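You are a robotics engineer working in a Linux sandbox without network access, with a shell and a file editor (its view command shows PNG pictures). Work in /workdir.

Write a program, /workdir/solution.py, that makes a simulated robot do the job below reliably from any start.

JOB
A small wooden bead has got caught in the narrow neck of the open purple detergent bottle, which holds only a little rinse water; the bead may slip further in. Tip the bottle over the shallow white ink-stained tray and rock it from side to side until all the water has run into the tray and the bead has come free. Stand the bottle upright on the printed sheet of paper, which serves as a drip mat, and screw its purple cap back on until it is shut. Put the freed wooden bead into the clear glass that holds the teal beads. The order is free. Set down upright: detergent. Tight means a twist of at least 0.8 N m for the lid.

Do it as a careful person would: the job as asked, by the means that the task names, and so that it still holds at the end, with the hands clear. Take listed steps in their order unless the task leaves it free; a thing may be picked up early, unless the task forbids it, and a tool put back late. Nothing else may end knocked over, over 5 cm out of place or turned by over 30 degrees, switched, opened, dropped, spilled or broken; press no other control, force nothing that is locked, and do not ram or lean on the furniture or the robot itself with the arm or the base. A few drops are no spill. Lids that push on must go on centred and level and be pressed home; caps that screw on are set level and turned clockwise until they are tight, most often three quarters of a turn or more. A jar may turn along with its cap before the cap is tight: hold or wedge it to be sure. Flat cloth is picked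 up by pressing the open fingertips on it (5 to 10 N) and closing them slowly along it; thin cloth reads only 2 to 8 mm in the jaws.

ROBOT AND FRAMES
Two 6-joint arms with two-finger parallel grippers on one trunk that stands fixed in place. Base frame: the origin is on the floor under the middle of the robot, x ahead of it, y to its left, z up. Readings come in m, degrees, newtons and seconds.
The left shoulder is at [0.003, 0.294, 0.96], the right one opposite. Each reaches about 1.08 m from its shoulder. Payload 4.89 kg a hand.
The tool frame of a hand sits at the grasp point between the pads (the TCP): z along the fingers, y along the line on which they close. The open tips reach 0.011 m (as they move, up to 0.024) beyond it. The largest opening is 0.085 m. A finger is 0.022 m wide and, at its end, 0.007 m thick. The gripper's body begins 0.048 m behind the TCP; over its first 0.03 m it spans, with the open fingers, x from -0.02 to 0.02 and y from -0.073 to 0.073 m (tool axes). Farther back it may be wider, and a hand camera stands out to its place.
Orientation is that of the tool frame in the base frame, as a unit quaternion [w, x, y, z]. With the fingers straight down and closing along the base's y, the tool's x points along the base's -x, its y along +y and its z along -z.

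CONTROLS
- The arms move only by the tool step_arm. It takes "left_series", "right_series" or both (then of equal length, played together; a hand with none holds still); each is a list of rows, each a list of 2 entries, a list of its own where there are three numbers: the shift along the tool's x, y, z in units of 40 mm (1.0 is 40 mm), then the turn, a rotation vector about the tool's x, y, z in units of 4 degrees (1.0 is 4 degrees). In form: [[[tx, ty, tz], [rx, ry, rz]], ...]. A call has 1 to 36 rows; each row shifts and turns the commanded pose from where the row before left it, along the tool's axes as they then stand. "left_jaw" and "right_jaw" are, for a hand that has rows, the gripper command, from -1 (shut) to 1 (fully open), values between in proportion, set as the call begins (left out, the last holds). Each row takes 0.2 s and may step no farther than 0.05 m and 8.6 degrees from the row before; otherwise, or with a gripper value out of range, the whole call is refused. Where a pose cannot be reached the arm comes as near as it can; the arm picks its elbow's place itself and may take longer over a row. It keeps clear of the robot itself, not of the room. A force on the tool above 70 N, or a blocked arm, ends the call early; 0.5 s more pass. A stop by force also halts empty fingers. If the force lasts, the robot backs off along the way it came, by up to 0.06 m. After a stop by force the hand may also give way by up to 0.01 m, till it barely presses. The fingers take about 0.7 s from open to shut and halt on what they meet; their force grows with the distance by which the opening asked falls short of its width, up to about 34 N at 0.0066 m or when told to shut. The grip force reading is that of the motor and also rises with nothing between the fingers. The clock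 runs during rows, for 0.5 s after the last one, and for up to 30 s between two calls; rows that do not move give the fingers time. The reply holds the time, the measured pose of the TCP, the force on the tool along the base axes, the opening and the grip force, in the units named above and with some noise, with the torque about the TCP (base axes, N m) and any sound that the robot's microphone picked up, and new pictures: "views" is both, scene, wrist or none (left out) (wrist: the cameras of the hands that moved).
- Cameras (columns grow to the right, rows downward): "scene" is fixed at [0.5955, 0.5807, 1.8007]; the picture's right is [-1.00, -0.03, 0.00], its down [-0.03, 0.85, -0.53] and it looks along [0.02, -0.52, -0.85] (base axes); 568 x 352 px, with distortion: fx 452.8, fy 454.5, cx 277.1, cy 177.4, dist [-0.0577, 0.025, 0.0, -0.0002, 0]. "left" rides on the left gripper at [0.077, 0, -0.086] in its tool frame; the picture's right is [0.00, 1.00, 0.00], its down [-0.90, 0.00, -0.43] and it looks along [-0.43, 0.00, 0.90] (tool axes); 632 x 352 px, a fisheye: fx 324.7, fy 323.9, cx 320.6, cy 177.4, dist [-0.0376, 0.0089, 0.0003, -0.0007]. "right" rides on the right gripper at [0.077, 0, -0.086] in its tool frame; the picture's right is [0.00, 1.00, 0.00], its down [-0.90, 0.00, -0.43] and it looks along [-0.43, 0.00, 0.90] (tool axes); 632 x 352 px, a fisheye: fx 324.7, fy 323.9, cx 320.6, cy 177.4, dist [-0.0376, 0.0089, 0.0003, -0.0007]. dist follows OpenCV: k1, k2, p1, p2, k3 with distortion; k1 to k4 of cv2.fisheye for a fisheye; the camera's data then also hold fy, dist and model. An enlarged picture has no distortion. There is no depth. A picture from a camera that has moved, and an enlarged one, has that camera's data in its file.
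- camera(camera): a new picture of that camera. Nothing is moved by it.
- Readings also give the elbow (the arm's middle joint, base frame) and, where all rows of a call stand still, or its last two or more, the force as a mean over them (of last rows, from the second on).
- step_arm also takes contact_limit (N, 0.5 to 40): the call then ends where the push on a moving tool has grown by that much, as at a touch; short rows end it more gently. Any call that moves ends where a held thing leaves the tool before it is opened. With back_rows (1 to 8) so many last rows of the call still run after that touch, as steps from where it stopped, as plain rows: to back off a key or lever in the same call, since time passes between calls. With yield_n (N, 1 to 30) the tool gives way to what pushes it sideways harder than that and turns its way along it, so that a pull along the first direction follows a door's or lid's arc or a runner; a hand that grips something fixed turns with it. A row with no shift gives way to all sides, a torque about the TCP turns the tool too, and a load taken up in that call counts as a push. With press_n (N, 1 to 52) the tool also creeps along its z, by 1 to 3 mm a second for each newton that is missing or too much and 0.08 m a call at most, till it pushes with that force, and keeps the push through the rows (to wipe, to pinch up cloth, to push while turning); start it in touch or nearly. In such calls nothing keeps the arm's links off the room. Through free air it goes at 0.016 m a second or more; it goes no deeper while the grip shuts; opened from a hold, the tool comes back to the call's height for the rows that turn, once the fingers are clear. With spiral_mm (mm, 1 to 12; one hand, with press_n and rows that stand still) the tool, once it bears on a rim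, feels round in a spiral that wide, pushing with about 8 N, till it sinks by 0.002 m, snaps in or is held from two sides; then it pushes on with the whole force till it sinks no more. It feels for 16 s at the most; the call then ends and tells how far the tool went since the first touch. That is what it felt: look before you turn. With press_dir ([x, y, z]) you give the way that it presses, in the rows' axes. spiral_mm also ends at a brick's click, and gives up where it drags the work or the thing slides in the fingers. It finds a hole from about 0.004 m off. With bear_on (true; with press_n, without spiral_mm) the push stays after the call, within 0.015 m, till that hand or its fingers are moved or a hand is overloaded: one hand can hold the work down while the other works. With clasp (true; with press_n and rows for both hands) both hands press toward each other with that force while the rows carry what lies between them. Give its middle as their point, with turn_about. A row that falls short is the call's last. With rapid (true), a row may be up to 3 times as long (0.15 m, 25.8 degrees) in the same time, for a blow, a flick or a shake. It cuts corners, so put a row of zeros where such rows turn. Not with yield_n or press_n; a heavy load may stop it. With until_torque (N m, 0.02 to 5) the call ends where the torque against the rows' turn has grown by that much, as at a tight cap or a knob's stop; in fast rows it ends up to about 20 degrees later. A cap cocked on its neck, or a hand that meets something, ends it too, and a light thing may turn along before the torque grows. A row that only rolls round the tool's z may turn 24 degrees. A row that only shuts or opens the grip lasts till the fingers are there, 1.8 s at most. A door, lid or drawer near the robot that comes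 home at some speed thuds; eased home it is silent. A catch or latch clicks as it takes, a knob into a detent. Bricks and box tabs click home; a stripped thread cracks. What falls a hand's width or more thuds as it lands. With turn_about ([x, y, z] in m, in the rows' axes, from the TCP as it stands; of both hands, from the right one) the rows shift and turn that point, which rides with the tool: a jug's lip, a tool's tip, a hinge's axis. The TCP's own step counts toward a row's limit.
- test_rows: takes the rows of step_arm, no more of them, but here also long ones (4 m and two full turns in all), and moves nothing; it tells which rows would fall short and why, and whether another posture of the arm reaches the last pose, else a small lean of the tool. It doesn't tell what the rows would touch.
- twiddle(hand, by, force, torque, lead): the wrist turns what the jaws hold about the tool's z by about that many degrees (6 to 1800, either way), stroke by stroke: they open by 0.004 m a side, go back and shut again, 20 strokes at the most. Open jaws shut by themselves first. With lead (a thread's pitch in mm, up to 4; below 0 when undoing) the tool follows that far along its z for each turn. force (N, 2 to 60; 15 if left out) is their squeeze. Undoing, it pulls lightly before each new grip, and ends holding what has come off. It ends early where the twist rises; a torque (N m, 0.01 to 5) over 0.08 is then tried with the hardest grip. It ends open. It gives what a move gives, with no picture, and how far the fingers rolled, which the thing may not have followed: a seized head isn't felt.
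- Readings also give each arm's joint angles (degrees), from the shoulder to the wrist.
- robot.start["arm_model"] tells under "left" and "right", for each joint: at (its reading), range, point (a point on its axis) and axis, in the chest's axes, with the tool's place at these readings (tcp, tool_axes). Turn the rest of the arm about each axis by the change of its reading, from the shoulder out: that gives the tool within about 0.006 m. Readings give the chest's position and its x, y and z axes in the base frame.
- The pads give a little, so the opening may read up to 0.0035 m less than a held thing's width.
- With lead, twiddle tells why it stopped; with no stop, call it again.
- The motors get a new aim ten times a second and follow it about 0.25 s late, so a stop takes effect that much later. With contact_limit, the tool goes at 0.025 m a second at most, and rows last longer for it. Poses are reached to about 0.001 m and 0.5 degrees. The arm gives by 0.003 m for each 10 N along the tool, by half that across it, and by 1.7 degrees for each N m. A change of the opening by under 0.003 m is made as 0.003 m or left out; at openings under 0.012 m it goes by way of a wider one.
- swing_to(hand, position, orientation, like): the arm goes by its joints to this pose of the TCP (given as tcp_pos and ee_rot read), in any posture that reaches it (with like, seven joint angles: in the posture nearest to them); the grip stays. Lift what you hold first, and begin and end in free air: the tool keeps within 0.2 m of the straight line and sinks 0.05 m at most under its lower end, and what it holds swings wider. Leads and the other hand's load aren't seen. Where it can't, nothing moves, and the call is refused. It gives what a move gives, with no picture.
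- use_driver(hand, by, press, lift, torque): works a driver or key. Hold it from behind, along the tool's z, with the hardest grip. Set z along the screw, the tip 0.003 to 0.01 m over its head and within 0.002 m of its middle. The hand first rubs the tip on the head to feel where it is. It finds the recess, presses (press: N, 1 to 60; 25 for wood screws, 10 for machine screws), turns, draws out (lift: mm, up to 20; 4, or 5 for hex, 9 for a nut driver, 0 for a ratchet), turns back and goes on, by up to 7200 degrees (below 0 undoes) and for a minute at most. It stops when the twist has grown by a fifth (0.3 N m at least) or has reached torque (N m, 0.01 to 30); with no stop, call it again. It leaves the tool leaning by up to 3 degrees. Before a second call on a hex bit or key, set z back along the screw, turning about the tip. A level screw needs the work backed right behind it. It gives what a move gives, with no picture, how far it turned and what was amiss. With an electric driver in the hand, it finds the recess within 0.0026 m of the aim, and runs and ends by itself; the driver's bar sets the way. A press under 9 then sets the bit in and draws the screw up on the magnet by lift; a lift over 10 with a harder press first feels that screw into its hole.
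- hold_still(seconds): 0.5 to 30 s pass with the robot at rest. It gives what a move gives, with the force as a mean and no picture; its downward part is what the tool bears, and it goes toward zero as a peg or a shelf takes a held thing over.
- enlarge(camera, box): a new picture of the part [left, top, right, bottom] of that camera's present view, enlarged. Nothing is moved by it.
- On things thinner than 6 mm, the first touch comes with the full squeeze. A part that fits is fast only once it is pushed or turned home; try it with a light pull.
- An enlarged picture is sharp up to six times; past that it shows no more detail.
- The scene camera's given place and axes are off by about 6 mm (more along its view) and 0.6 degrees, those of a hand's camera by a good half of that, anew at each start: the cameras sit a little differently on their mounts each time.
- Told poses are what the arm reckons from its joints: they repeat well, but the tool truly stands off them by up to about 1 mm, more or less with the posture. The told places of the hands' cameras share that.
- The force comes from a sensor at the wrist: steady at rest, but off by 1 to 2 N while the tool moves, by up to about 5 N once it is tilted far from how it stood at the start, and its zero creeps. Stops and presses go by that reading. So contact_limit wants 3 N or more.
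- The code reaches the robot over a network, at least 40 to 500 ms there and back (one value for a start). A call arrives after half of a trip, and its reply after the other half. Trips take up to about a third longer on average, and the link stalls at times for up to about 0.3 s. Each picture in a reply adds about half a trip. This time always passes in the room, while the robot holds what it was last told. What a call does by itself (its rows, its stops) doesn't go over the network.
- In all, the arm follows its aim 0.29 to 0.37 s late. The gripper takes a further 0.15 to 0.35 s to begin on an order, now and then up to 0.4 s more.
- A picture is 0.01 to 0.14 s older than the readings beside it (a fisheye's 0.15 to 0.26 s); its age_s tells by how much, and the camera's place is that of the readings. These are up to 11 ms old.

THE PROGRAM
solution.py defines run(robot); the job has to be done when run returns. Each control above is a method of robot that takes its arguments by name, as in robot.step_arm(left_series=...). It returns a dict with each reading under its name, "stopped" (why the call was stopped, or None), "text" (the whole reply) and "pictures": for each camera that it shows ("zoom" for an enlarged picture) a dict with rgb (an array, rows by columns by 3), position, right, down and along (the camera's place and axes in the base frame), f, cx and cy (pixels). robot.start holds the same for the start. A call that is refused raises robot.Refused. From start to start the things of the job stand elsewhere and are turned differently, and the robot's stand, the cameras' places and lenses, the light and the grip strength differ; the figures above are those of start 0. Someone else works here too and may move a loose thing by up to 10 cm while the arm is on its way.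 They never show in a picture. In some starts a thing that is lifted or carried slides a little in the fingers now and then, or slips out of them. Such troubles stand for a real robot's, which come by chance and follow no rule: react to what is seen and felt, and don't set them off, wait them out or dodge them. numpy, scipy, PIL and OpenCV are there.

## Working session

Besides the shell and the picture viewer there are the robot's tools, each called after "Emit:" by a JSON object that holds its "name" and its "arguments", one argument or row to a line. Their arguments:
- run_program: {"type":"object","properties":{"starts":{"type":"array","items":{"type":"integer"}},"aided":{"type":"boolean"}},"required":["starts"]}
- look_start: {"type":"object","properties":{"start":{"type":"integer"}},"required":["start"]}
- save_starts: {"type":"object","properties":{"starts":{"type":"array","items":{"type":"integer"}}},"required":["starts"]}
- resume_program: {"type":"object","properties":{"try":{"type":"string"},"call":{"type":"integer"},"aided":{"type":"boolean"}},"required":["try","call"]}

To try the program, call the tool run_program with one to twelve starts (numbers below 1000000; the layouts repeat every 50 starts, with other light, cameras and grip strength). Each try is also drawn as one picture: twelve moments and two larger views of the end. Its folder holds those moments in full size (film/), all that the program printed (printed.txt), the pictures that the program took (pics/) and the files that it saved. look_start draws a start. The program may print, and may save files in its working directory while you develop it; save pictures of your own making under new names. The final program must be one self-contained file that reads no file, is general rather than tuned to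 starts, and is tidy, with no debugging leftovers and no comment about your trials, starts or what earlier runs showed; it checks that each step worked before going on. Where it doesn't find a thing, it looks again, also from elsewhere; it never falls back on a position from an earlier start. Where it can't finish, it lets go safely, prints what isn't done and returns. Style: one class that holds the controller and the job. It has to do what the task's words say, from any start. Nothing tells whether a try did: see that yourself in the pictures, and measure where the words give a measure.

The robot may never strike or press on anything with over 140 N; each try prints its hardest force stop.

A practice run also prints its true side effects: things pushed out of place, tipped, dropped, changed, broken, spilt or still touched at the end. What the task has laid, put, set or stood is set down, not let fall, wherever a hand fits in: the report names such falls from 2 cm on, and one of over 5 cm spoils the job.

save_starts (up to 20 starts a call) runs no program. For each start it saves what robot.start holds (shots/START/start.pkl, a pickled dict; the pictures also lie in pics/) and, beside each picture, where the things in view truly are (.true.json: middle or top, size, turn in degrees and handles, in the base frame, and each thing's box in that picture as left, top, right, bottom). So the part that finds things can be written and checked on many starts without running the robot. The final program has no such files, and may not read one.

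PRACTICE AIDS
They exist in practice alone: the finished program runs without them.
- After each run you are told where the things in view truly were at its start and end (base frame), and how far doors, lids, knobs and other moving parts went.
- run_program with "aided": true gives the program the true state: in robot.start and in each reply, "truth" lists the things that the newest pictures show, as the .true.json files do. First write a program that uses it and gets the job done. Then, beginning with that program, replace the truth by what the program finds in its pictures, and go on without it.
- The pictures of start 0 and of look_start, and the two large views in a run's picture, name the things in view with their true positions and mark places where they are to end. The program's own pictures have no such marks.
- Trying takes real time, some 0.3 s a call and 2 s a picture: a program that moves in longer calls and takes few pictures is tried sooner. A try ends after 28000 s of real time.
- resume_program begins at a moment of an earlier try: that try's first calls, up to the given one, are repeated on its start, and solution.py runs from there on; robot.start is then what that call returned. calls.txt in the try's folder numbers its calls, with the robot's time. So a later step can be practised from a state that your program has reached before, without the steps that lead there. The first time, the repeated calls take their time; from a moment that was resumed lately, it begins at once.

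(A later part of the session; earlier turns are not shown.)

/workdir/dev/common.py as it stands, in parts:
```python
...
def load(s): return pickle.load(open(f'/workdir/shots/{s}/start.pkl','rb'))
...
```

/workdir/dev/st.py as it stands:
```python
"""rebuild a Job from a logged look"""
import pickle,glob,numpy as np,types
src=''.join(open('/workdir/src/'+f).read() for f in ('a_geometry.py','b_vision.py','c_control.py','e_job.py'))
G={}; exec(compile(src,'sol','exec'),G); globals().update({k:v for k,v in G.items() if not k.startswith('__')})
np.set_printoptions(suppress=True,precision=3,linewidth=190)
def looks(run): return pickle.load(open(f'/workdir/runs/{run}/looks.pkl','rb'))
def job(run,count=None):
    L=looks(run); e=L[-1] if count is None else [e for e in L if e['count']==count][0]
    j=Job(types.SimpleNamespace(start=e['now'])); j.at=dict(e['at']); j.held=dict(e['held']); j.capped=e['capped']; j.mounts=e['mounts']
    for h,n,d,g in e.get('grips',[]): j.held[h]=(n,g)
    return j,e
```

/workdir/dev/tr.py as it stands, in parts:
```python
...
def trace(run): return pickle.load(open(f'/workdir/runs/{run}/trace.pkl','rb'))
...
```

```bash
cd /workdir; cat src/b_vision.py; cat src/z_dev.py
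```

```text
# ---------------------------------------------------------------- pictures


def lens(picture, angle):
    """How far from the middle of a fisheye picture a ray shows, in focal lengths."""
    return angle * np.polyval([*picture['dist'][::-1], 1], angle ** 2)


def rays_through(picture, rows, columns):
    x, y = (columns - picture['cx']) / picture['f'], (rows - picture['cy']) / picture['fy']
    aside, angles = np.hypot(x, y) + 1e-9, np.linspace(0, 1.6, 400)
    angle = np.interp(aside, lens(picture, angles), angles)
    return np.stack([x * np.sin(angle) / aside, y * np.sin(angle) / aside, np.cos(angle)], -1) @ picture['axes']


def pixels_of(picture, points):
    """Rows and columns at which points show."""
    x, y, z = np.moveaxis((points - picture['position']) @ picture['axes'].T, -1, 0)
    aside = np.hypot(x, y) + 1e-9
    scale = lens(picture, np.minimum(np.arctan2(aside, z), 1.6)) / aside
    return [picture['cy'] + picture['fy'] * y * scale, picture['cx'] + picture['f'] * x * scale]


def tone_at(picture, tone, points):
    """One of a picture's tones where the points show in it; NaN outside the picture."""
    return ndimage.map_coordinates(picture[tone], pixels_of(picture, points), order=1, cval=np.nan)


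def prepared(picture):
    """Adds to a picture its tones (logarithms of colour ratios) and the rays along the outline of what is purple."""
    picture = dict(picture, axes=np.array([picture[key] for key in ('right', 'down', 'along')]))
    smooth = cv2.GaussianBlur(picture['rgb'].astype(np.float32), (0, 0), 0.8)
    red, green, blue = np.moveaxis(np.log(smooth + 6), -1, 0)
    light, warm, pink = np.log(smooth.mean(-1) + 6), red - blue, (red + blue) / 2 - green
    purple = (pink > 0.25) & (blue - green > 0.4) & (blue > 3.4)
    purple = ndimage.binary_opening(purple | ndimage.binary_fill_holes(purple) & (light < 3.6))
    other = ((light > 4.3) & (pink < 0.12)) | ((warm > 0.4) & (red > 3.8))
    unclear = ndimage.binary_dilation(purple | (light < 3.9), iterations=2)
    outline = np.nonzero(ndimage.binary_dilation(purple) & ~ndimage.binary_erosion(purple, border_value=1))
    unclipped = np.where(smooth.max(-1) < 252, light, 0)
    tan = np.maximum(warm, np.percentile(warm[unclipped >= np.percentile(unclipped, 85)], 30) + 0.12)
    ink = cv2.GaussianBlur(cv2.morphologyEx(light, cv2.MORPH_BLACKHAT, np.ones((7, 7), np.uint8)), (0, 0), 2)
    ink[ndimage.binary_dilation(ink > 0.075, iterations=6)] = np.nan       # print is fainter than the edges of things
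    warm, rosy, ink = np.where(unclear, np.nan, [warm, red - green, ink])
    return dict(picture, light=light, red=red, teal=green - red, tan=tan, warm=warm, rosy=rosy, ink=ink,
                purple=purple.astype(np.float32) - other,
                rays=rays_through(picture, *outline), sharp=ndimage.binary_dilation(other, iterations=3)[outline])


# ---------------------------------------------------------------- things told by the contrast along their edges

LEVERS = {'desk': 0.6, 'paper': 0.12, 'tray': 0.06}      # a turn of 1 radian moves their edges about so far


def rim_of(half, corner, z, count):
    """Points round a rounded rectangle, and the outward direction at each."""
    toward = oval(-half[0], half[0], half[1], 0, 2.0, count)
    toward /= np.abs(toward[:, :2] / half).max(1, keepdims=True)
    core = np.clip(toward, [corner - half[0], corner - half[1], 0], [half[0] - corner, half[1] - corner, 0])
    outward = unit(toward - core)
    return core + corner * outward + (0, 0, z), outward


def contrasts(name, gap):
    """Pairs of points on a thing: (tone, full contrast, points that have more of it, points that have less)."""
    if name == 'fingers':
        corners = np.array([(-0.011, 0, -0.024), (-0.011, 0, 0.0105), (0.011, 0, 0.0105), (0.011, 0.0065, 0.0105),
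                            (0.011, 0.0065, 0.003)]) + (0, OPEN / 2, 0)
        edge = np.concatenate([np.linspace(a, b, 8)[1:-1] for a, b in zip(corners, corners[1:])])
        outward = gap / 3 * np.repeat([(-0.7, -0.7, 0), (0, -0.8, 0.6), (0.5, 0, 0.8), (0.4, 0.9, 0)], 6, 0)
        return [('red', 0.8, (edge + outward) * side, (edge - outward) * side) for side in ((1, 1, 1), (1, -1, 1))]
    if name == 'desk':
        edge = np.array([(x, 0, 0) for x in np.linspace(0.05, 0.9, 24)] + [(0, y, 0) for y in np.linspace(0.05, 0.5, 24)])
        inward = np.repeat([(0, gap, 0), (gap, 0, 0)], 24, 0)
        return [('light', 0.5, edge + inward, edge - inward)]
    if name == 'tray':
        edge, outward = rim_of(TRAY_HALF, TRAY_CORNER, TRAY_H, 28)
        pairs = [('warm', 0.06, edge - (0.001 + gap) * outward, edge + gap * outward)]
        rim = edge - 0.002 * outward
        return pairs + [('light', 0.1, rim, rim + side * outward) for side in (-0.004, 0.004) if gap < 0.005]
    if name == 'paper':
        edge, outward = rim_of(PAPER_HALF, 0.005, 0, 48)
        text, blank = rim_of((0.054, 0.08), 0.005, 0, 24)
        lines = np.transpose(grid(np.linspace(0.02, 0.09, 4), np.linspace(-0.055, 0.07, 6), [0]))
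        text += (0.055, 0.008, 0)
        return [('rosy', 0.02, edge - (gap + 0.003) * outward, edge + (gap + 0.003) * outward),
                ('ink', 0.012, text - (gap + 0.006) * blank, text + (gap + 0.008) * blank),
                ('ink', 0.012, lines, lines - (0.125, 0, 0))]
    if name == 'glass':
        rim = circle(GLASS_R - 0.001, GLASS_H)
        return [('teal', 0.2, circle(0.019, 0.014), circle(0.036 + gap, 0.014)),
                *[('light', 0.2, circle(GLASS_R - 0.001 + side, GLASS_H), rim) for side in (-0.005, 0.005)]]
    inner, outer = circle(max(BEAD_R - 0.0005 - gap, 0.002), 0, 16), circle(BEAD_R + 0.0005 + gap, 0, 16)
    return [('tan', 0.2, inner, outer), ('warm', 0.3, inner, outer)]


def contrast_scores(name, pictures, poses, gap):
    """For each picture and pose, from -1 to 1, how well the thing's contrasts show."""
    scores = [[np.nan_to_num(np.tanh((tone_at(picture, tone, apply(poses, more))
                                      - tone_at(picture, tone, apply(poses, less))) / full)).mean(-1)
               for picture in pictures] for tone, full, more, less in contrasts(name, gap)]
    return np.min(scores, 0) if name == 'fingers' else np.mean(scores, 0)


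def match(name, pictures, poses, step):
    """The pose at which a thing's contrasts show best, and its score; the search starts from poses a step apart."""
    thirds = np.array([-1, 0, 1]) / 3
    x, y, z, yaw = grid(thirds, thirds, thirds if name == 'fingers' else [0],
                        np.degrees(thirds / LEVERS[name]) if name in LEVERS else [0])
    while True:
        scores = contrast_scores(name, pictures, poses, max(step, 0.0015)).sum(0)
        poses = poses[np.argsort(-scores)[:int(step * 20000)]]
        if step < 0.001:
            return poses[0], contrast_scores(name, pictures, poses[0], 0.003).max()
        poses = (poses[:, None] @ shifted(x * step, y * step, z * step) @ turned('z', yaw * step)).reshape(-1, 4, 4)
        step /= 3


# ---------------------------------------------------------------- purple things, told by their outline

# Level sections of the bottle (z, x0, x1, half width, power of the superellipse), and its handle's middle line.
BOTTLE_SECTIONS = np.array([(0, -0.08, 0.081, 0.045, 2.8), (0.191, -0.08, 0.081, 0.045, 3),
                            (0.207, -0.063, 0.05, 0.039, 2.7), (0.212, -0.053, 0.033, 0.036, 2.7),
                            (0.226, -0.0335, 0.0335, 0.0345, 2.5), (0.237, -0.026, 0.026, 0.0265, 2)])
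HANDLE_LINE = np.array([(0.0675, 0, 0.105), (0.0665, 0, 0.192), (0.0585, 0, 0.2035), (0.03, 0, 0.213)])
HEIGHTS = {'bottle': RIM_Z, 'cap': CAP_H}
INSIDES = {'bottle': np.concatenate([oval(-0.075, 0.015, 0.038, z, count=6) for z in (0.11, 0.15, 0.19)] + [
    [(x, 0, z) for x in (-0.075, 0.075) for z in (0.004, 0.05, 0.1)], HANDLE_LINE, circle(0.025, 0.225, 4)]),
    'cap': np.concatenate([circle(CAP_R - 0.006, z, 8) for z in (0.006, CAP_H - 0.006)])}
# The ways in which they lie when they have fallen, with their middles over the origin.
LYING = {'bottle': np.array([shifted(z=half) @ turned(axis, side) @ shifted(z=-RIM_Z / 2)
                             for axis, half in (('x', 0.046), ('y', 0.083)) for side in (90, -90)]),
         'cap': shifted(z=[CAP_R]) @ turned('x', 90) @ shifted(z=-CAP_H / 2)}
CAP_FLIP = shifted(z=CAP_H) @ turned('y', 180)      # the cap's outline is the same either way up
# How far a fit may shift a thing along, and turn it about, x, y and z: of the room, or of the tool that holds it.
ON_DESK = {'bottle': (0.05, 0.05, 0, 0, 0, 30), 'cap': (0.05, 0.05, 0, 0, 0, 0)}
FALLEN = (0.05, 0.05, 0.002, 2, 2, 30)
IN_HAND = {'bottle': (0.008, 0.001, 0.008, 8, 8, 4), 'cap': (0.006, 0.0005, 0.003, 1, 3, 0)}


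def middle_of(name, pose):
    return place(pose @ shifted(z=HEIGHTS.get(name, 0) / 2))


def depth(name, points):
    """About how far points lie outside the visible skin of the bottle or the cap; negative inside."""
    x, y, z = np.moveaxis(points, -1, 0)
    ends = np.maximum(-z, z - HEIGHTS[name])
    if name == 'cap':
        side = np.hypot(x, y) - CAP_R
        return np.maximum(np.maximum(side, ends), 0.707 * (side + z - CAP_H + 0.004))
    x0, x1, half, power = (np.interp(z, BOTTLE_SECTIONS[:, 0], column) for column in BOTTLE_SECTIONS.T[1:])
    off = x - (x0 + x1) / 2
    side = np.hypot(off, y) * (1 - (np.abs(2 * off / (x1 - x0)) ** power + np.abs(y / half) ** power + 1e-12) ** (-1 / power))
    notch = np.minimum(x - 0.0225, np.minimum(z - 0.1115, 0.21 - z))
    result = np.maximum(np.maximum(side, ends), notch)
    for start, way in zip(HANDLE_LINE, np.diff(HANDLE_LINE, axis=0)):
        share = np.clip((points - start) @ way / (way @ way), 0, 1)
        result = np.minimum(result, np.linalg.norm(points - start - share[..., None] * way, axis=-1) - 0.011)
    return result


def passing(name, pose, eyes, rays):
    """In a thing's frame: where each ray comes nearest to it or goes deepest, and where it first meets it."""
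    eyes, rays = apply(np.linalg.inv(pose), eyes), rays @ pose[:3, :3]
    each = np.arange(len(rays))
    middle = eyes + rays * (((0, 0, HEIGHTS[name] / 2) - eyes) * rays).sum(1, keepdims=True)
    points = middle[:, None] + rays[:, None] * np.linspace(-1, 1, 41)[:, None] * (HEIGHTS[name] / 2 + 0.025)
    depths = depth(name, points)
    first = points[each, (depths <= np.maximum(depths.min(1, keepdims=True), 0)).argmax(1)]
    points = points[each, depths.argmin(1), None] + rays[:, None] * np.linspace(-0.005, 0.005, 11)[:, None]
    return points[each, depth(name, points).argmin(1)], first


def outline_near(name, pose, pictures, others, reach, count):
    """Eyes, rays and sharpness of the purple outline within reach of a thing, without that of the other things."""
    parts = []
    for picture in pictures:
        rays, sharp = picture['rays'], picture['sharp']
        eyes = np.broadcast_to(picture['position'], rays.shape)
        ahead = rays @ (middle_of(name, pose) - picture['position']) > 0
        keep = ahead & (depth(name, passing(name, pose, eyes, rays)[0]) < reach)
        for other, other_pose in others.items():
            keep &= depth(other, passing(other, other_pose, eyes, rays)[0]) > 0.005
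        chosen = np.flatnonzero(keep)[::keep.sum() // count | 1]
        parts.append((eyes[chosen], rays[chosen], sharp[chosen]))
    return [np.concatenate(part) for part in zip(*parts)]


def misses(name, pose, outline):
    """Where and by how much the rays of an outline pass a thing (below 0: go through it), and which of them count.

    A ray that borders on something dark, on the label or on the mouth only has to hit the thing; the others graze it.
    """
    eyes, rays, sharp = outline
    points, first = passing(name, pose, eyes, rays)
    mouth = (np.hypot(*first.T[:2]) < 0.0235) & (first[:, 2] > 0.24)
    label = (np.abs(first - (0, 0, 0.046)) < (0.072, 1, 0.042)).all(1) & (name == 'bottle')
    miss = depth(name, points)
    return points, miss, (sharp & ~mouth & ~label) | (miss > 0)


def fit_outline(name, pose, tool, outline, widths=(0.016, 0.008, 0.004, 0.002)):
    """Moves a thing on the desk, or in the tool, till it fits an outline; tells its pose and the share that agrees."""
    pivot = np.linalg.inv(pose) @ (standing(*middle_of(name, pose)[:2]) if tool is None else tool)
    freedom = IN_HAND[name] if tool is not None else ON_DESK[name] if upright(pose) else FALLEN
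    freedom, moved = np.concatenate([freedom[:3], np.radians(freedom[3:])]) + 1e-6, np.zeros(6)
    for width in np.repeat(widths, 3):
        points, miss, counts = misses(name, pose, outline)
        slope = depth(name, points[:, None] + 0.002 * np.eye(3)) - depth(name, points[:, None] - 0.002 * np.eye(3))
        along = outline[1] @ pose[:3, :3]
        normal = unit(slope - along * (slope * along).sum(1, keepdims=True) + 1e-9) @ pivot[:3, :3]
        change = np.concatenate([normal, np.cross(apply(np.linalg.inv(pivot), points), normal)], 1)
        weighted = change.T * counts / (1 + (miss / width) ** 2) ** 2 / (4 * width) ** 2
        step = np.linalg.solve(weighted @ change + np.diag(freedom ** -2), weighted @ miss - moved / freedom ** 2)
        move = shifted(*step[:3])
        move[:3, :3] = Rotation.from_rotvec(step[3:]).as_matrix()
        pose, moved = pose @ pivot @ move @ np.linalg.inv(pivot), moved + step
    grazes = np.abs(miss) < 0.003
    return pose, grazes.sum() / max((counts | grazes).sum(), 0.6 * len(miss), 30)


def likeliest(pictures, guesses):
    """The few among many guesses at the bottle's pose whose silhouettes cover the most purple and the least else."""
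    covers = np.zeros(len(guesses))
    for picture in pictures:
        tone = picture['purple'][::4, ::4] - 0.1
        rows, columns = pixels_of(picture, apply(guesses, SKINS['bottle'] * (1, 1, RIM_Z / SPOUT_Z)))
        for index, corners in enumerate((np.stack([columns, rows], -1) / 4).round().astype(np.int32)):
            silhouette = cv2.fillConvexPoly(np.zeros(tone.shape, np.uint8), cv2.convexHull(corners), 1)
            covers[index] += (tone * silhouette).sum()
    return guesses[np.argsort(-covers)[:6]]


def purple_scores(name, pictures, poses, others):
    """For each picture and pose, from -1 to 1, how purple the thing's place is; 0 where another explains it."""
    scores = np.array([np.nan_to_num(tone_at(picture, 'purple', apply(poses, INSIDES[name]))).mean(-1)
                       for picture in pictures])
    for picture, row in zip(pictures, scores):
        for other, other_pose in others.items():
            rays = unit(middle_of(name, poses[row > 0]) - picture['position'])
            eyes = np.broadcast_to(picture['position'], rays.shape)
            row[row > 0] *= depth(other, passing(other, other_pose, eyes, rays)[0]) > 0.005
    return scores


def fit_purple(name, pictures, guesses, others, tool=None):
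    """The pose of the bottle or the cap that fits best, starting from some guesses, and its score."""
    outline = outline_near(name, guesses[0], pictures, others, 0.04 if tool is None and upright(np.array(guesses)).all() else 0.15, 200)
    pose, _ = max((fit_outline(name, guess, tool, outline) for guess in guesses), key=lambda fit: fit[1])
    outline = outline_near(name, pose, pictures, others, 0.025 if tool is None else 0.15, 400)
    return fit_outline(name, pose, tool, outline, (0.004, 0.002))


def shading(pictures, pose):
    """The share of the cap that shows as it should: dark where one looks into its opening, and light elsewhere."""
    points, agrees = np.concatenate([INSIDES['cap'], circle(0.008, CAP_H / 2, 8)]), []
    for picture in pictures:
        eye = apply(np.linalg.inv(pose), [picture['position']])[0]
        entry = points + (eye - points) * points[:, 2:] / (points[:, 2:] - eye[2])
        into = (eye[2] < 0) & (np.linalg.norm(entry, axis=1) < CAP_R - 0.003)
        dark = tone_at(picture, 'light', apply(pose, points)) < np.percentile(picture['light'], 80) - 1.3
        agrees.append(into == dark)
    return np.mean(agrees)


def fit_fallen_cap(pictures, guesses, others, before):
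    """Like fit_purple, for a cap that may lie any way round; in doubt it still points as before."""
    fits = [fit_purple('cap', pictures, guesses[upright(guesses) == stands], others) for stands in (True, False)]
    fits += [(pose @ CAP_FLIP, score) for pose, score in fits]
    return max(fits, key=lambda fit: fit[1] + shading(pictures, fit[0]) + 0.08 * fit[0][:3, 2] @ before[:3, 2])




# ---- development only: logs estimates against the truth (aided runs) and keeps pictures
class Dev(Job):
    NAMES = {'laundry detergent': 'bottle', 'mixing tray': 'tray', 'paper sheet': 'paper', 'wooden bead': 'bead',
             'bead jar': 'glass', 'lid': 'cap'}
    count = 0

    def __init__(self, robot):
        super().__init__(robot)
        self.true, self.seen, self.log, self.lines, self.trace = {}, {}, [], [], []

    def say(self, *a):
        self.lines.append(' '.join(map(str, (f'[{self.count} {self.now["t"]:.0f}s]', *a))))

    def call(self, control, **arguments):
        import inspect
        self.count += 1
        reply = super().call(control, **arguments)
        where = '/'.join(f.function for f in inspect.stack(0)[1:9][::-1] if f.function not in ('run', 'call', 'play', 'follow', 'move') and hasattr(Job, f.function))
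        self.trace.append({'count': self.count, 'where': where, 'args': {k: v for k, v in arguments.items() if 'series' not in k}, 'now': {k: v for k, v in reply.items() if k != 'pictures'}})
        extra = [l[:130] for l in reply.get('text', '').split('\n') if l and not l.startswith(('left_', 'right_', 'chest', 't:', 'taken', 'left joints', 'right joints', 'stops so far', 'the left tool went', 'the right tool went')) and 'of its own' not in l and 'grew by the' not in l and 'as much as was asked' not in l]
        if extra:
            self.say('TEXT', where[-40:], extra)
        for thing in reply.get('truth') or []:
            name = self.NAMES.get(thing['name'])
            if name:
                self.true[name] = thing
            if name in (None, 'bead') and not (name and self.held['left'] and self.held['left'][0] == 'bead'):
                continue
            hand = ([k for k, h in self.held.items() if h and h[0] == name] + [None])[0]
            p = place(np.linalg.inv(self.tool(hand)) @ shifted(*thing['centre'])) if hand else np.array(thing['centre'])
            old = self.seen.get(name)
            if not old or old[0] != hand or np.linalg.norm(p - old[1]) > 0.005:
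                if old and old[0] == hand and not (name == 'cap' and self.capped) and abs(self.now['left_moment'][2]) < 0.3:
                    self.say('MOVED', name, hand, ((p - old[1]) * 1000).round(), 'tilt', thing.get('tilt'), where[-40:])
                self.seen[name] = (hand, p)
        return reply

    def look(self, *hands):
        pictures = super().look(*hands)
        self.log.append({'count': self.count, 'true': dict(self.true), 'at': dict(self.at), 'held': dict(self.held), 'capped': self.capped, 'mounts': dict(self.mounts),
                         'shots': {h: {k: p[k] for k in ('rgb', 'position', 'right', 'down', 'along', 'f', 'fy', 'cx', 'cy', 'dist', 'model')} for h, p in zip(hands, pictures)},
                         'now': {k: v for k, v in self.now.items() if k not in ('pictures', 'truth')}})
        return pictures

    def error(self, name, pose):
        if name not in self.true or pose is None:
            return None
        middle = place(pose @ shifted(z={'bottle': 0.1415, 'cap': 0.02}.get(name, 0)))
        d = (middle - self.true[name]['centre']) * 1000
        if name in ('tray', 'glass', 'paper'):
            d[2] = 0
        return d

    def sighting(self, name, pictures, reach):
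        pose, score = super().sighting(name, pictures, reach)
        d = self.error(name, pose)
        off = None if d is None else np.linalg.norm(d)
        turn = wrapped(yaw_of(pose) - self.true[name]['yaw']) if name == 'bottle' and d is not None else 0
        self.log[-1].setdefault('sightings', []).append((name, reach, score, d, turn, pose))
        if reach > 0.001 and score > SEARCHES[name][2] and off is not None and (off > {'paper': 15, 'bead': 5}.get(name, 9) or abs(turn) > 6):
            self.say('OFF', name, d.round(), round(turn), round(score, 2))
        return pose, score

    def locate(self, name, pictures, reach=NEARBY):
        found = super().locate(name, pictures, reach)
        if not found:
            self.say('MISS', name, round(self.log[-1]['sightings'][-1][2], 2))
        return found

    def has_moved(self, name, pictures, *a):
        old = self.at[name]
        moved = super().has_moved(name, pictures, *a)
        if moved:
            self.say('has_moved', name, ((place(self.at[name]) - place(old)) * 1000).round())
        return moved

    def check_grip(self, hand, pictures, stands=False):
        seen = super().check_grip(hand, pictures, stands)
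        name = self.held[hand][0]
        d = self.error(name, self.held_pose(hand))
        self.log[-1].setdefault('grips', []).append((hand, name, d, self.held[hand][1]))
        if not seen or (d is not None and np.linalg.norm(d) > 7):
            self.say('GRIP', hand, name, '' if seen else 'kept', None if d is None else d.round())
        return seen

    def turn_cap(self):
        done = super().turn_cap()
        self.say('tight', done, round(self.joints('left')[5]), self.now['left_moment'][2], round(self.cap_height(), 4), 'spirals', sum('spiral_mm' in t['args'] for t in self.trace))
        return done

    def pinch_bead(self):
        holds = super().pinch_bead()
        self.say('pinch', holds, (1000 * place(np.linalg.inv(self.at['tray']) @ self.at['bead'])).round()[:2], 'over', round(1000 * self.over_foot(self.tool('left')), 1), 'w', self.opening('left'), 'pitch', round(np.degrees(np.arcsin(min(1, -self.tool('left')[2, 2])))))
        return holds

    def clear_hands(self):
        self.say('clear_hands')
        super().clear_hands()

    def run(self):
        import pickle
        try:
            super().run()
        except Exception as error:
            import traceback
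            print('CRASH', repr(error)[:80])
            self.say(traceback.format_exc())
        finally:
            pickle.dump(self.log, open('looks.pkl', 'wb'))
            pickle.dump(self.trace, open('trace.pkl', 'wb'))
            open('dev.txt', 'w').write('\n'.join(self.lines) + '\n')


def run(robot):
    Dev(robot).run()
```

```bash
cd /workdir; cat runs/043_start101/dev.txt | cut -c1-220; echo; cat runs/043_start111/dev.txt | cut -c1-220; cat dev/tr.py; cat dev/gev2.py
```

```text
[62 185s] MOVED bottle right [ 4. -4. -0.] tilt 7 empty_bottle/pour/tip
[106 293s] tight True -98 0.97 0.2471 spirals 0
[117 340s] MOVED bottle right [-35.  -3.  -4.] tilt 16 and_on_paper/carry_to_paper/carry_to_any
[117 340s] MOVED paper None [ 34. -81.   0.] tilt None and_on_paper/carry_to_paper/carry_to_any
[119 340s] GRIP right bottle  [ 8.  5. 35.]
[120 346s] MOVED bottle right [14. -4.  9.] tilt 1 stand_on_paper/set_down/hover
[120 346s] MOVED paper None [15. 32.  0.] tilt None stand_on_paper/set_down/hover
[137 388s] pinch True [ 5. 33.] over 3.6 w 0.0192 pitch 90
[146 410s] clear_hands

[38 110s] MOVED bottle right [-42.   7. -13.] tilt 17 empty_bottle/pour
[42 114s] GRIP right bottle  [ 9.  4. -0.]
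[42 114s] clear_hands
[44 122s] GRIP right bottle  [7. 5. 1.]
[48 132s] MOVED bottle None [-3. -7. -3.] tilt 0 clear_hands/stand_bottle/set_down/let_go
[132 368s] TEXT cap_bottle/seat_cap ['stopped in row 10 (left hand): it sank and bears again, or is held from two sides; the commanded pose is now the measured one']
[142 387s] tight True -107 1.07 0.2477 spirals 1
[152 418s] MOVED bottle right [-9. -0. -2.] tilt 8 and_on_paper/carry_to_paper/carry_to_any
[173 470s] pinch True [ 34. -10.] over 3.8 w 0.0189 pitch 90
[175 476s] TEXT move_bead/go_to_any ['heard: thud']
[182 491s] clear_hands
import pickle,sys,numpy as np
np.set_printoptions(suppress=True,precision=2,linewidth=200)
def trace(run): return pickle.load(open(f'/workdir/runs/{run}/trace.pkl','rb'))
if __name__=='__main__':
    run,a,b,h=sys.argv[1],int(sys.argv[2]),int(sys.argv[3]),sys.argv[4]
    for t in trace(run):
        n=t['now']
        if a<=t['count']<=b and not t['where'].endswith('look'):
            b_=[x for x in n.get('truth') or [] if x['name']==(sys.argv[5] if len(sys.argv)>5 else 'laundry detergent')]
            print(t['count'],'%.0f'%n['t'],t['where'][-24:],np.round(n[h+'_tcp_pos'],3).tolist(),'F',np.array(n[h+'_force']),'M',np.array(n[h+'_moment']),'w',n[h+'_grip_width'],n[h+'_gripper_force'],(b_[0]['centre'],b_[0].get('tilt')) if b_ else '')
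"""in-hand fits of the right hand's bottle: kept guess against the slid guesses"""
from st import *
import os,sys
from multiprocessing import Pool
def items():
    out=[]
    for run in sorted(os.path.basename(r) for p in ('039','04?') for r in glob.glob(f'/workdir/runs/{p}_*')):
        L=looks(run); n=0
        for e in L:
            for h,name,d,g in e.get('grips',[]):
                if h=='right' and name=='bottle' and d is not None and e['held']['right'] and list(e['shots'])in(['right'],['left','right']):
                    T=Job(types.SimpleNamespace(start=e['now'])).tool('right'); old=T@np.linalg.inv(e['held']['right'][1])
                    moved=np.linalg.norm(place(old@shifted(z=.1415))-e['true']['bottle']['centre'])
                    n+=1
                    if moved>.009 or np.linalg.norm(d)>8 or n%9==0: out.append((run,{k:e[k] for k in('count','now','at','held','capped','true','mounts')},e['shots']['right']))
    return out
def one(it):
    run,e,shot=it
    j=Job(types.SimpleNamespace(start=e['now'])); j.at=dict(e['at']); j.held=dict(e['held']); j.capped=e['capped']
    P=[prepared(shot)]; grip=j.held['right'][1]; tool=j.tool('right'); others=j.other_purple('bottle')
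    err=lambda p: round(1000*np.linalg.norm(place(p@shifted(z=.1415))-e['true']['bottle']['centre']))
    a=fit_purple('bottle',P,[j.held_pose('right')],others,tool); b=fit_purple('bottle',P,likeliest(P,tool@SLIDES@np.linalg.inv(grip)),others,tool)
    j.check_grip('right',P)
    return run[2:].replace('_start',':'),e['count'],'C'*e['capped'],err(tool@np.linalg.inv(grip)),'keep',err(a[0]),round(float(a[1]),2),'slid',err(b[0]),round(float(b[1]),2),'now',err(j.held_pose('right'))
if __name__=='__main__':
    I=items(); pickle.dump(I,open('/tmp/grips.pkl','wb'))
    with Pool(2) as p: R=p.map(one,I)
    for r in R:
        if max(r[5],r[8],r[11])>8: print(*r)
    print(len(R),'mean now',np.mean([r[11] for r in R]),'best-of',np.mean([r[5] if r[6]>r[9]-.05 else r[8] for r in R]))
```

```bash
cd /workdir/dev; python3 tr.py 043_start111 168 184 left 'wooden bead'; python3 - <<'E'
import pickle
t=pickle.load(open('/workdir/runs/043_start111/trace.pkl','rb'))
for x in t:
    if 172<=x['count']<=183:
        print(x['count'],x['where'][-30:],[(b['name'][:8],b['centre'],b.get('tilt')) for b in x['now'].get('truth') or [] if b['name'] in ('laundry detergent','wooden bead','bead jar','mixing tray','lid')])
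E
ls ../runs/043_start111 ../runs/043_start111/film; cat ../runs/043_start111/printed.txt | tail -20
```

```text
168 460 ead/pinch_bead/go_to_any [0.513, 0.226, 0.82] F [ 0.3  0.3 -0.1] M [-0.03  0.08  0.01] w 0.0295 0.0 ([0.513, 0.226, 0.753], 65)
170 463 ad/pinch_bead/pinch_bead [0.512, 0.226, 0.786] F [-0.1  0.2  0.4] M [-0.02  0.02  0.03] w 0.0295 0.0 ([0.513, 0.226, 0.753], 65)
171 466 ad/pinch_bead/touch_down [0.511, 0.226, 0.768] F [-0.5  0.   0.9] M [-0.04 -0.03  0.03] w 0.0295 0.0 ([0.513, 0.226, 0.753], 65)
172 467 ad/pinch_bead/pinch_bead [0.512, 0.226, 0.77] F [0.2 0.3 0.1] M [-0.05  0.06  0.01] w 0.0295 0.1 ([0.513, 0.226, 0.753], 65)
173 470 bead/pinch_bead/set_jaws [0.512, 0.226, 0.771] F [-0.1  0.4  0.3] M [-0.05  0.03  0.01] w 0.0189 34.5 ([0.513, 0.226, 0.753], 65)
174 472 move_bead/take_bead [0.512, 0.226, 0.811] F [-0.6  0.  -0.6] M [ 0.01 -0.04  0.  ] w 0.0189 34.5 ([0.513, 0.226, 0.794], 65)
175 476 move_bead/go_to_any [0.49, 0.386, 0.882] F [-0.3  0.2 -0.3] M [-0.01  0.    0.  ] w 0.0161 34.5 ([0.49, 0.387, 0.867], 89)
177 479 move_bead [0.489, 0.387, 0.842] F [-0.1  0.2  0.2] M [0.   0.01 0.02] w 0.0161 34.7 ([0.49, 0.387, 0.827], 89)
178 483 move_bead/touch_down [0.489, 0.387, 0.812] F [-0.5 -0.3  0.7] M [ 0.02 -0.01  0.02] w 0.0161 34.4 ([0.489, 0.387, 0.797], 89)
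179 485 move_bead [0.489, 0.387, 0.814] F [-0.3  0.2 -0.2] M [ 0.   -0.01  0.01] w 0.0161 34.2 ([0.489, 0.387, 0.8], 89)
180 487 ove_bead/let_go/set_jaws [0.489, 0.387, 0.814] F [-0.3  0.3  0. ] M [-0.02 -0.01  0.01] w 0.0248 0.0 ([0.496, 0.378, 0.767], 99)
181 491 move_bead/let_go [0.489, 0.387, 0.934] F [-0.1  0.6 -0.4] M [-0.06  0.04  0.01] w 0.0248 0.1 ([0.496, 0.378, 0.767], 99)
183 494 ear_hands/park/go_to_any [0.42, 0.361, 1.15] F [-0.2  0.4  0. ] M [-0.06 -0.01  0.01] w 0.0248 0.0 ([0.496, 0.378, 0.767], 99)
184 496 ear_hands/park/go_to_any [0.42, 0.361, 1.15] F [-0.2  0.6 -0.1] M [-0.08  0.    0.01] w 0.0248 0.1 ([0.496, 0.378, 0.767], 99)
172 ake_bead/pinch_bead/pinch_bead [('laundry ', [1.003, -0.225, 0.884], 2), ('mixing t', [0.521, 0.191, 0.748], 0), ('wooden b', [0.513, 0.226, 0.753], 65), ('bead jar', [0.491, 0.386, 0.786], 0)]
173 pinch_bead/pinch_bead/set_jaws [('laundry ', [1.003, -0.225, 0.884], 2), ('mixing t', [0.521, 0.191, 0.748], 0), ('wooden b', [0.513, 0.226, 0.753], 65), ('bead jar', [0.491, 0.386, 0.786], 0)]
174 move_bead/take_bead [('laundry ', [1.003, -0.225, 0.884], 2), ('mixing t', [0.521, 0.191, 0.748], 0), ('wooden b', [0.513, 0.226, 0.794], 65), ('bead jar', [0.491, 0.386, 0.786], 0)]
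175 move_bead/go_to_any [('laundry ', [1.003, -0.225, 0.884], 2), ('mixing t', [0.521, 0.191, 0.748], 0), ('wooden b', [0.49, 0.387, 0.867], 89), ('bead jar', [0.491, 0.386, 0.786], 0)]
176 move_bead/look/look [('laundry ', [1.003, -0.225, 0.884], 2), ('mixing t', [0.521, 0.191, 0.748], 0), ('wooden b', [0.49, 0.387, 0.867], 89), ('bead jar', [0.491, 0.386, 0.786], 0)]
177 move_bead [('laundry ', [1.003, -0.225, 0.884], 2), ('mixing t', [0.521, 0.191, 0.748], 0), ('wooden b', [0.49, 0.387, 0.827], 89), ('bead jar', [0.491, 0.386, 0.786], 0)]
178 move_bead/touch_down [('laundry ', [1.003, -0.225, 0.884], 2), ('mixing t', [0.521, 0.191, 0.748], 0), ('wooden b', [0.489, 0.387, 0.797], 89), ('bead jar', [0.491, 0.386, 0.786], 0)]
179 move_bead [('laundry ', [1.003, -0.225, 0.884], 2), ('mixing t', [0.521, 0.191, 0.748], 0), ('wooden b', [0.489, 0.387, 0.8], 89), ('bead jar', [0.491, 0.386, 0.786], 0)]
180 move_bead/let_go/set_jaws [('laundry ', [1.003, -0.225, 0.884], 2), ('mixing t', [0.521, 0.191, 0.748], 0), ('wooden b', [0.496, 0.378, 0.767], 99), ('bead jar', [0.491, 0.386, 0.786], 0)]
181 move_bead/let_go [('laundry ', [1.003, -0.225, 0.884], 2), ('mixing t', [0.521, 0.191, 0.748], 0), ('wooden b', [0.496, 0.378, 0.767], 99), ('bead jar', [0.491, 0.386, 0.786], 0)]
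182 move_bead/look/look [('laundry ', [1.003, -0.225, 0.884], 2), ('mixing t', [0.521, 0.191, 0.748], 0), ('wooden b', [0.496, 0.378, 0.767], 99), ('bead jar', [0.491, 0.386, 0.786], 0)]
183 nds/clear_hands/park/go_to_any [('laundry ', [1.003, -0.225, 0.884], 2), ('mixing t', [0.521, 0.191, 0.748], 0), ('wooden b', [0.496, 0.378, 0.767], 99), ('bead jar', [0.491, 0.386, 0.786], 0)]
../runs/043_start111:
calls.txt
dev.txt
film
film.png
looks.pkl
pics
printed.txt
solution.py
trace.pkl

../runs/043_start111/film:
00_0s.png
01_24s.png
02_49s.png
03_83s.png
04_110s.png
05_144s.png
06_174s.png
07_224s.png
08_274s.png
09_349s.png
10_412s.png
11_496s.png
Trouble in emptying the bottle into the tray: the bottle has slid in the fingers.
```

```bash
cd /workdir/dev; python3 tr.py 043_start111 143 167 right; python3 tr.py 043_start111 143 167 right 'paper sheet' | awk '{print $1, $(NF-3), $(NF-2), $(NF-1), $NF}'; python3 - <<'E'
import pickle
t=pickle.load(open('/workdir/runs/043_start111/trace.pkl','rb'))
for x in t:
    if x['count'] in (175,):
        print(x['now']['text'])
        print(x['now']['truth'])
E
```

```text
143 390 p_bottle/let_go/set_jaws [0.614, 0.306, 0.897] F [1.2 0.3 4.8] M [-0.46  0.61  0.1 ] w 0.0239 35.3 ([0.669, 0.345, 0.882], 0)
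144 393 cap_bottle/let_go [0.614, 0.306, 0.897] F [1.4 0.3 4.9] M [-0.49  0.61  0.09] w 0.0239 34.8 ([0.669, 0.345, 0.882], 0)
145 397 er/search/view/go_to_any [0.614, 0.306, 0.897] F [1.3 0.2 4.8] M [-0.48  0.6   0.09] w 0.0239 34.7 ([0.669, 0.345, 0.882], 0)
147 402 er/search/view/go_to_any [0.614, 0.305, 0.897] F [1.4 0.4 4.7] M [-0.48  0.63  0.12] w 0.0239 34.3 ([0.67, 0.345, 0.882], 0)
149 407 _paper/lift_bottle/hover [0.614, 0.306, 0.947] F [ 1.2 -0.2  3.1] M [-0.52  0.63  0.11] w 0.0239 34.6 ([0.669, 0.346, 0.931], 0)
151 412 /make_way/view/go_to_any [0.614, 0.306, 0.947] F [ 1.2 -0.4  3.3] M [-0.54  0.66  0.11] w 0.0239 35.0 ([0.669, 0.346, 0.931], 0)
152 418 ry_to_paper/carry_to_any [0.749, 0.0, 0.993] F [0.9 0.  3.5] M [-0.67  0.59  0.1 ] w 0.0239 34.8 ([0.795, 0.046, 0.968], 8)
153 424 ry_to_paper/carry_to_any [0.96, -0.258, 0.947] F [ 1.  -0.1  3.1] M [-0.57  0.62  0.07] w 0.0239 34.9 ([1.009, -0.216, 0.923], 7)
156 429 _on_paper/set_down/hover [0.953, -0.268, 0.917] F [1.4 0.3 3.6] M [-0.63  0.63  0.12] w 0.0239 35.2 ([1.003, -0.225, 0.898], 3)
157 432 aper/set_down/touch_down [0.953, -0.268, 0.903] F [1.1 0.1 5.1] M [-0.59  0.53  0.08] w 0.0239 35.3 ([1.003, -0.224, 0.884], 2)
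158 435 set_down/let_go/set_jaws [0.953, -0.268, 0.903] F [1.1 0.  5.1] M [-0.58  0.57  0.09] w 0.0853 0.0 ([1.003, -0.225, 0.884], 2)
159 438 on_paper/set_down/let_go [0.893, -0.336, 0.904] F [1.5 0.1 5.2] M [-0.55  0.58  0.14] w 0.0853 0.0 ([1.003, -0.225, 0.884], 2)
162 446 _on_paper/park/go_to_any [0.551, -0.349, 1.17] F [1.4 0.4 3. ] M [-0.21  0.5   0.03] w 0.0853 0.0 ([1.003, -0.225, 0.884], 2)
163 451 ad/search/view/go_to_any [0.551, -0.349, 1.17] F [1.3 0.5 2.9] M [-0.25  0.49  0.01] w 0.0853 0.2 ([1.003, -0.225, 0.884], 2)
165 455 _bead/take_bead/set_jaws [0.551, -0.349, 1.17] F [1.5 0.5 3. ] M [-0.25  0.51  0.03] w 0.0853 0.1 ([1.003, -0.225, 0.884], 2)
166 457 ad/search/view/go_to_any [0.551, -0.349, 1.17] F [1.2 0.3 2.7] M [-0.24  0.47  0.03] w 0.0853 0.1 ([1.003, -0.225, 0.884], 2)
143 ([1.011, -0.212, 0.74], None)
144 ([1.011, -0.212, 0.74], None)
145 ([1.011, -0.212, 0.74], None)
147 ([1.011, -0.212, 0.74], None)
149 ([1.011, -0.212, 0.74], None)
151 ([1.011, -0.212, 0.74], None)
152 ([1.011, -0.212, 0.74], None)
153 ([1.011, -0.212, 0.74], None)
156 ([1.011, -0.212, 0.74], None)
157 ([1.012, -0.211, 0.74], None)
158 ([1.012, -0.211, 0.74], None)
159 ([1.012, -0.211, 0.74], None)
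162 ([1.012, -0.211, 0.74], None)
163 ([1.012, -0.211, 0.74], None)
165 ([1.012, -0.211, 0.74], None)
166 ([1.012, -0.211, 0.74], None)
t: 476.0
left_tcp_pos: [0.49, 0.3865, 0.8819]
left_ee_rot: [-0.001, 0.256, 0.967, 0.001]
left_force: [-0.3, 0.2, -0.3]
left_moment: [-0.01, 0.0, 0.0]
left_grip_width: 0.0161
left_gripper_force: 34.5
left_joint angles: [-13.6, 2.3, 0.0, 129.3, 131.6, 90.1, -43.2]
left_elbow: [0.0781, 0.4169, 1.3851]
right_tcp_pos: [0.5511, -0.3487, 1.1704]
right_ee_rot: [-0.124, 0.833, 0.207, 0.498]
right_force: [1.6, 0.6, 3.0]
right_moment: [-0.25, 0.51, 0.02]
right_grip_width: 0.0853
right_gripper_force: 0.1
right_joint angles: [-31.6, -6.1, 0.0, 100.4, -42.3, -40.6, -38.7]
right_elbow: [0.025, -0.3901, 1.3829]
left joints allow a turn about the tool's z of: [130.0, -210.0]
chest position: [-0.0001, -0.0001, 0.9601]
chest axes: [[1.0, 0.0, 0.0], [0.0, 1.0, 0.0], [0.0, 0.0, 1.0]]
heard: thud
[{'name': 'laundry detergent', 'centre': [1.003, -0.225, 0.884], 'size': [0.165, 0.092, 0.283], 'yaw': -139.0, 'tilt': 2, 'foot_top_z': [0.739, 1.028], 'handles': [[0.953, -0.268, 0.907]]}, {'name': 'mixing tray', 'centre': [0.521, 0.191, 0.748], 'size': [0.14, 0.1, 0.016], 'yaw': 116.0, 'tilt': 0, 'foot_top_z': [0.74, 0.756]}, {'name': 'paper sheet', 'centre': [1.012, -0.211, 0.74], 'corners': [[1.047, -0.038, 0.74], [0.836, -0.22, 0.74], [0.976, -0.384, 0.74], [1.188, -0.202, 0.74]], 'top_z': 0.741, 'own_corners': [[0.836, -0.22, 0.74], [0.976, -0.384, 0.74], [1.188, -0.202, 0.74], [1.047, -0.038, 0.74]], 'lies_open': 1.0}, {'name': 'wooden bead', 'centre': [0.49, 0.387, 0.867], 'size': [0.018, 0.017, 0.016], 'yaw': -29.0, 'tilt': 89, 'foot_top_z': [0.859, 0.876]}, {'name': 'bead jar', 'centre': [0.491, 0.386, 0.786], 'size': [0.08, 0.078, 0.092], 'yaw': 20.0, 'tilt':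 0, 'foot_top_z': [0.74, 0.832]}, {'name': 'cassette tape', 'centre': [0.297, 0.608, 0.765], 'size': [0.1, 0.064, 0.011], 'yaw': -33.0, 'tilt': 0, 'foot_top_z': [0.76, 0.771]}, {'name': 'keepsake box lid', 'centre': [0.82, 0.594, 0.828], 'size': [0.212, 0.272, 0.029], 'yaw': -42.0, 'tilt': 0, 'foot_top_z': [0.814, 0.843]}, {'name': 'keepsake box', 'centre': [0.82, 0.594, 0.79], 'size': [0.2, 0.26, 0.1], 'yaw': -42.0, 'tilt': 0, 'foot_top_z': [0.74, 0.84]}]
```

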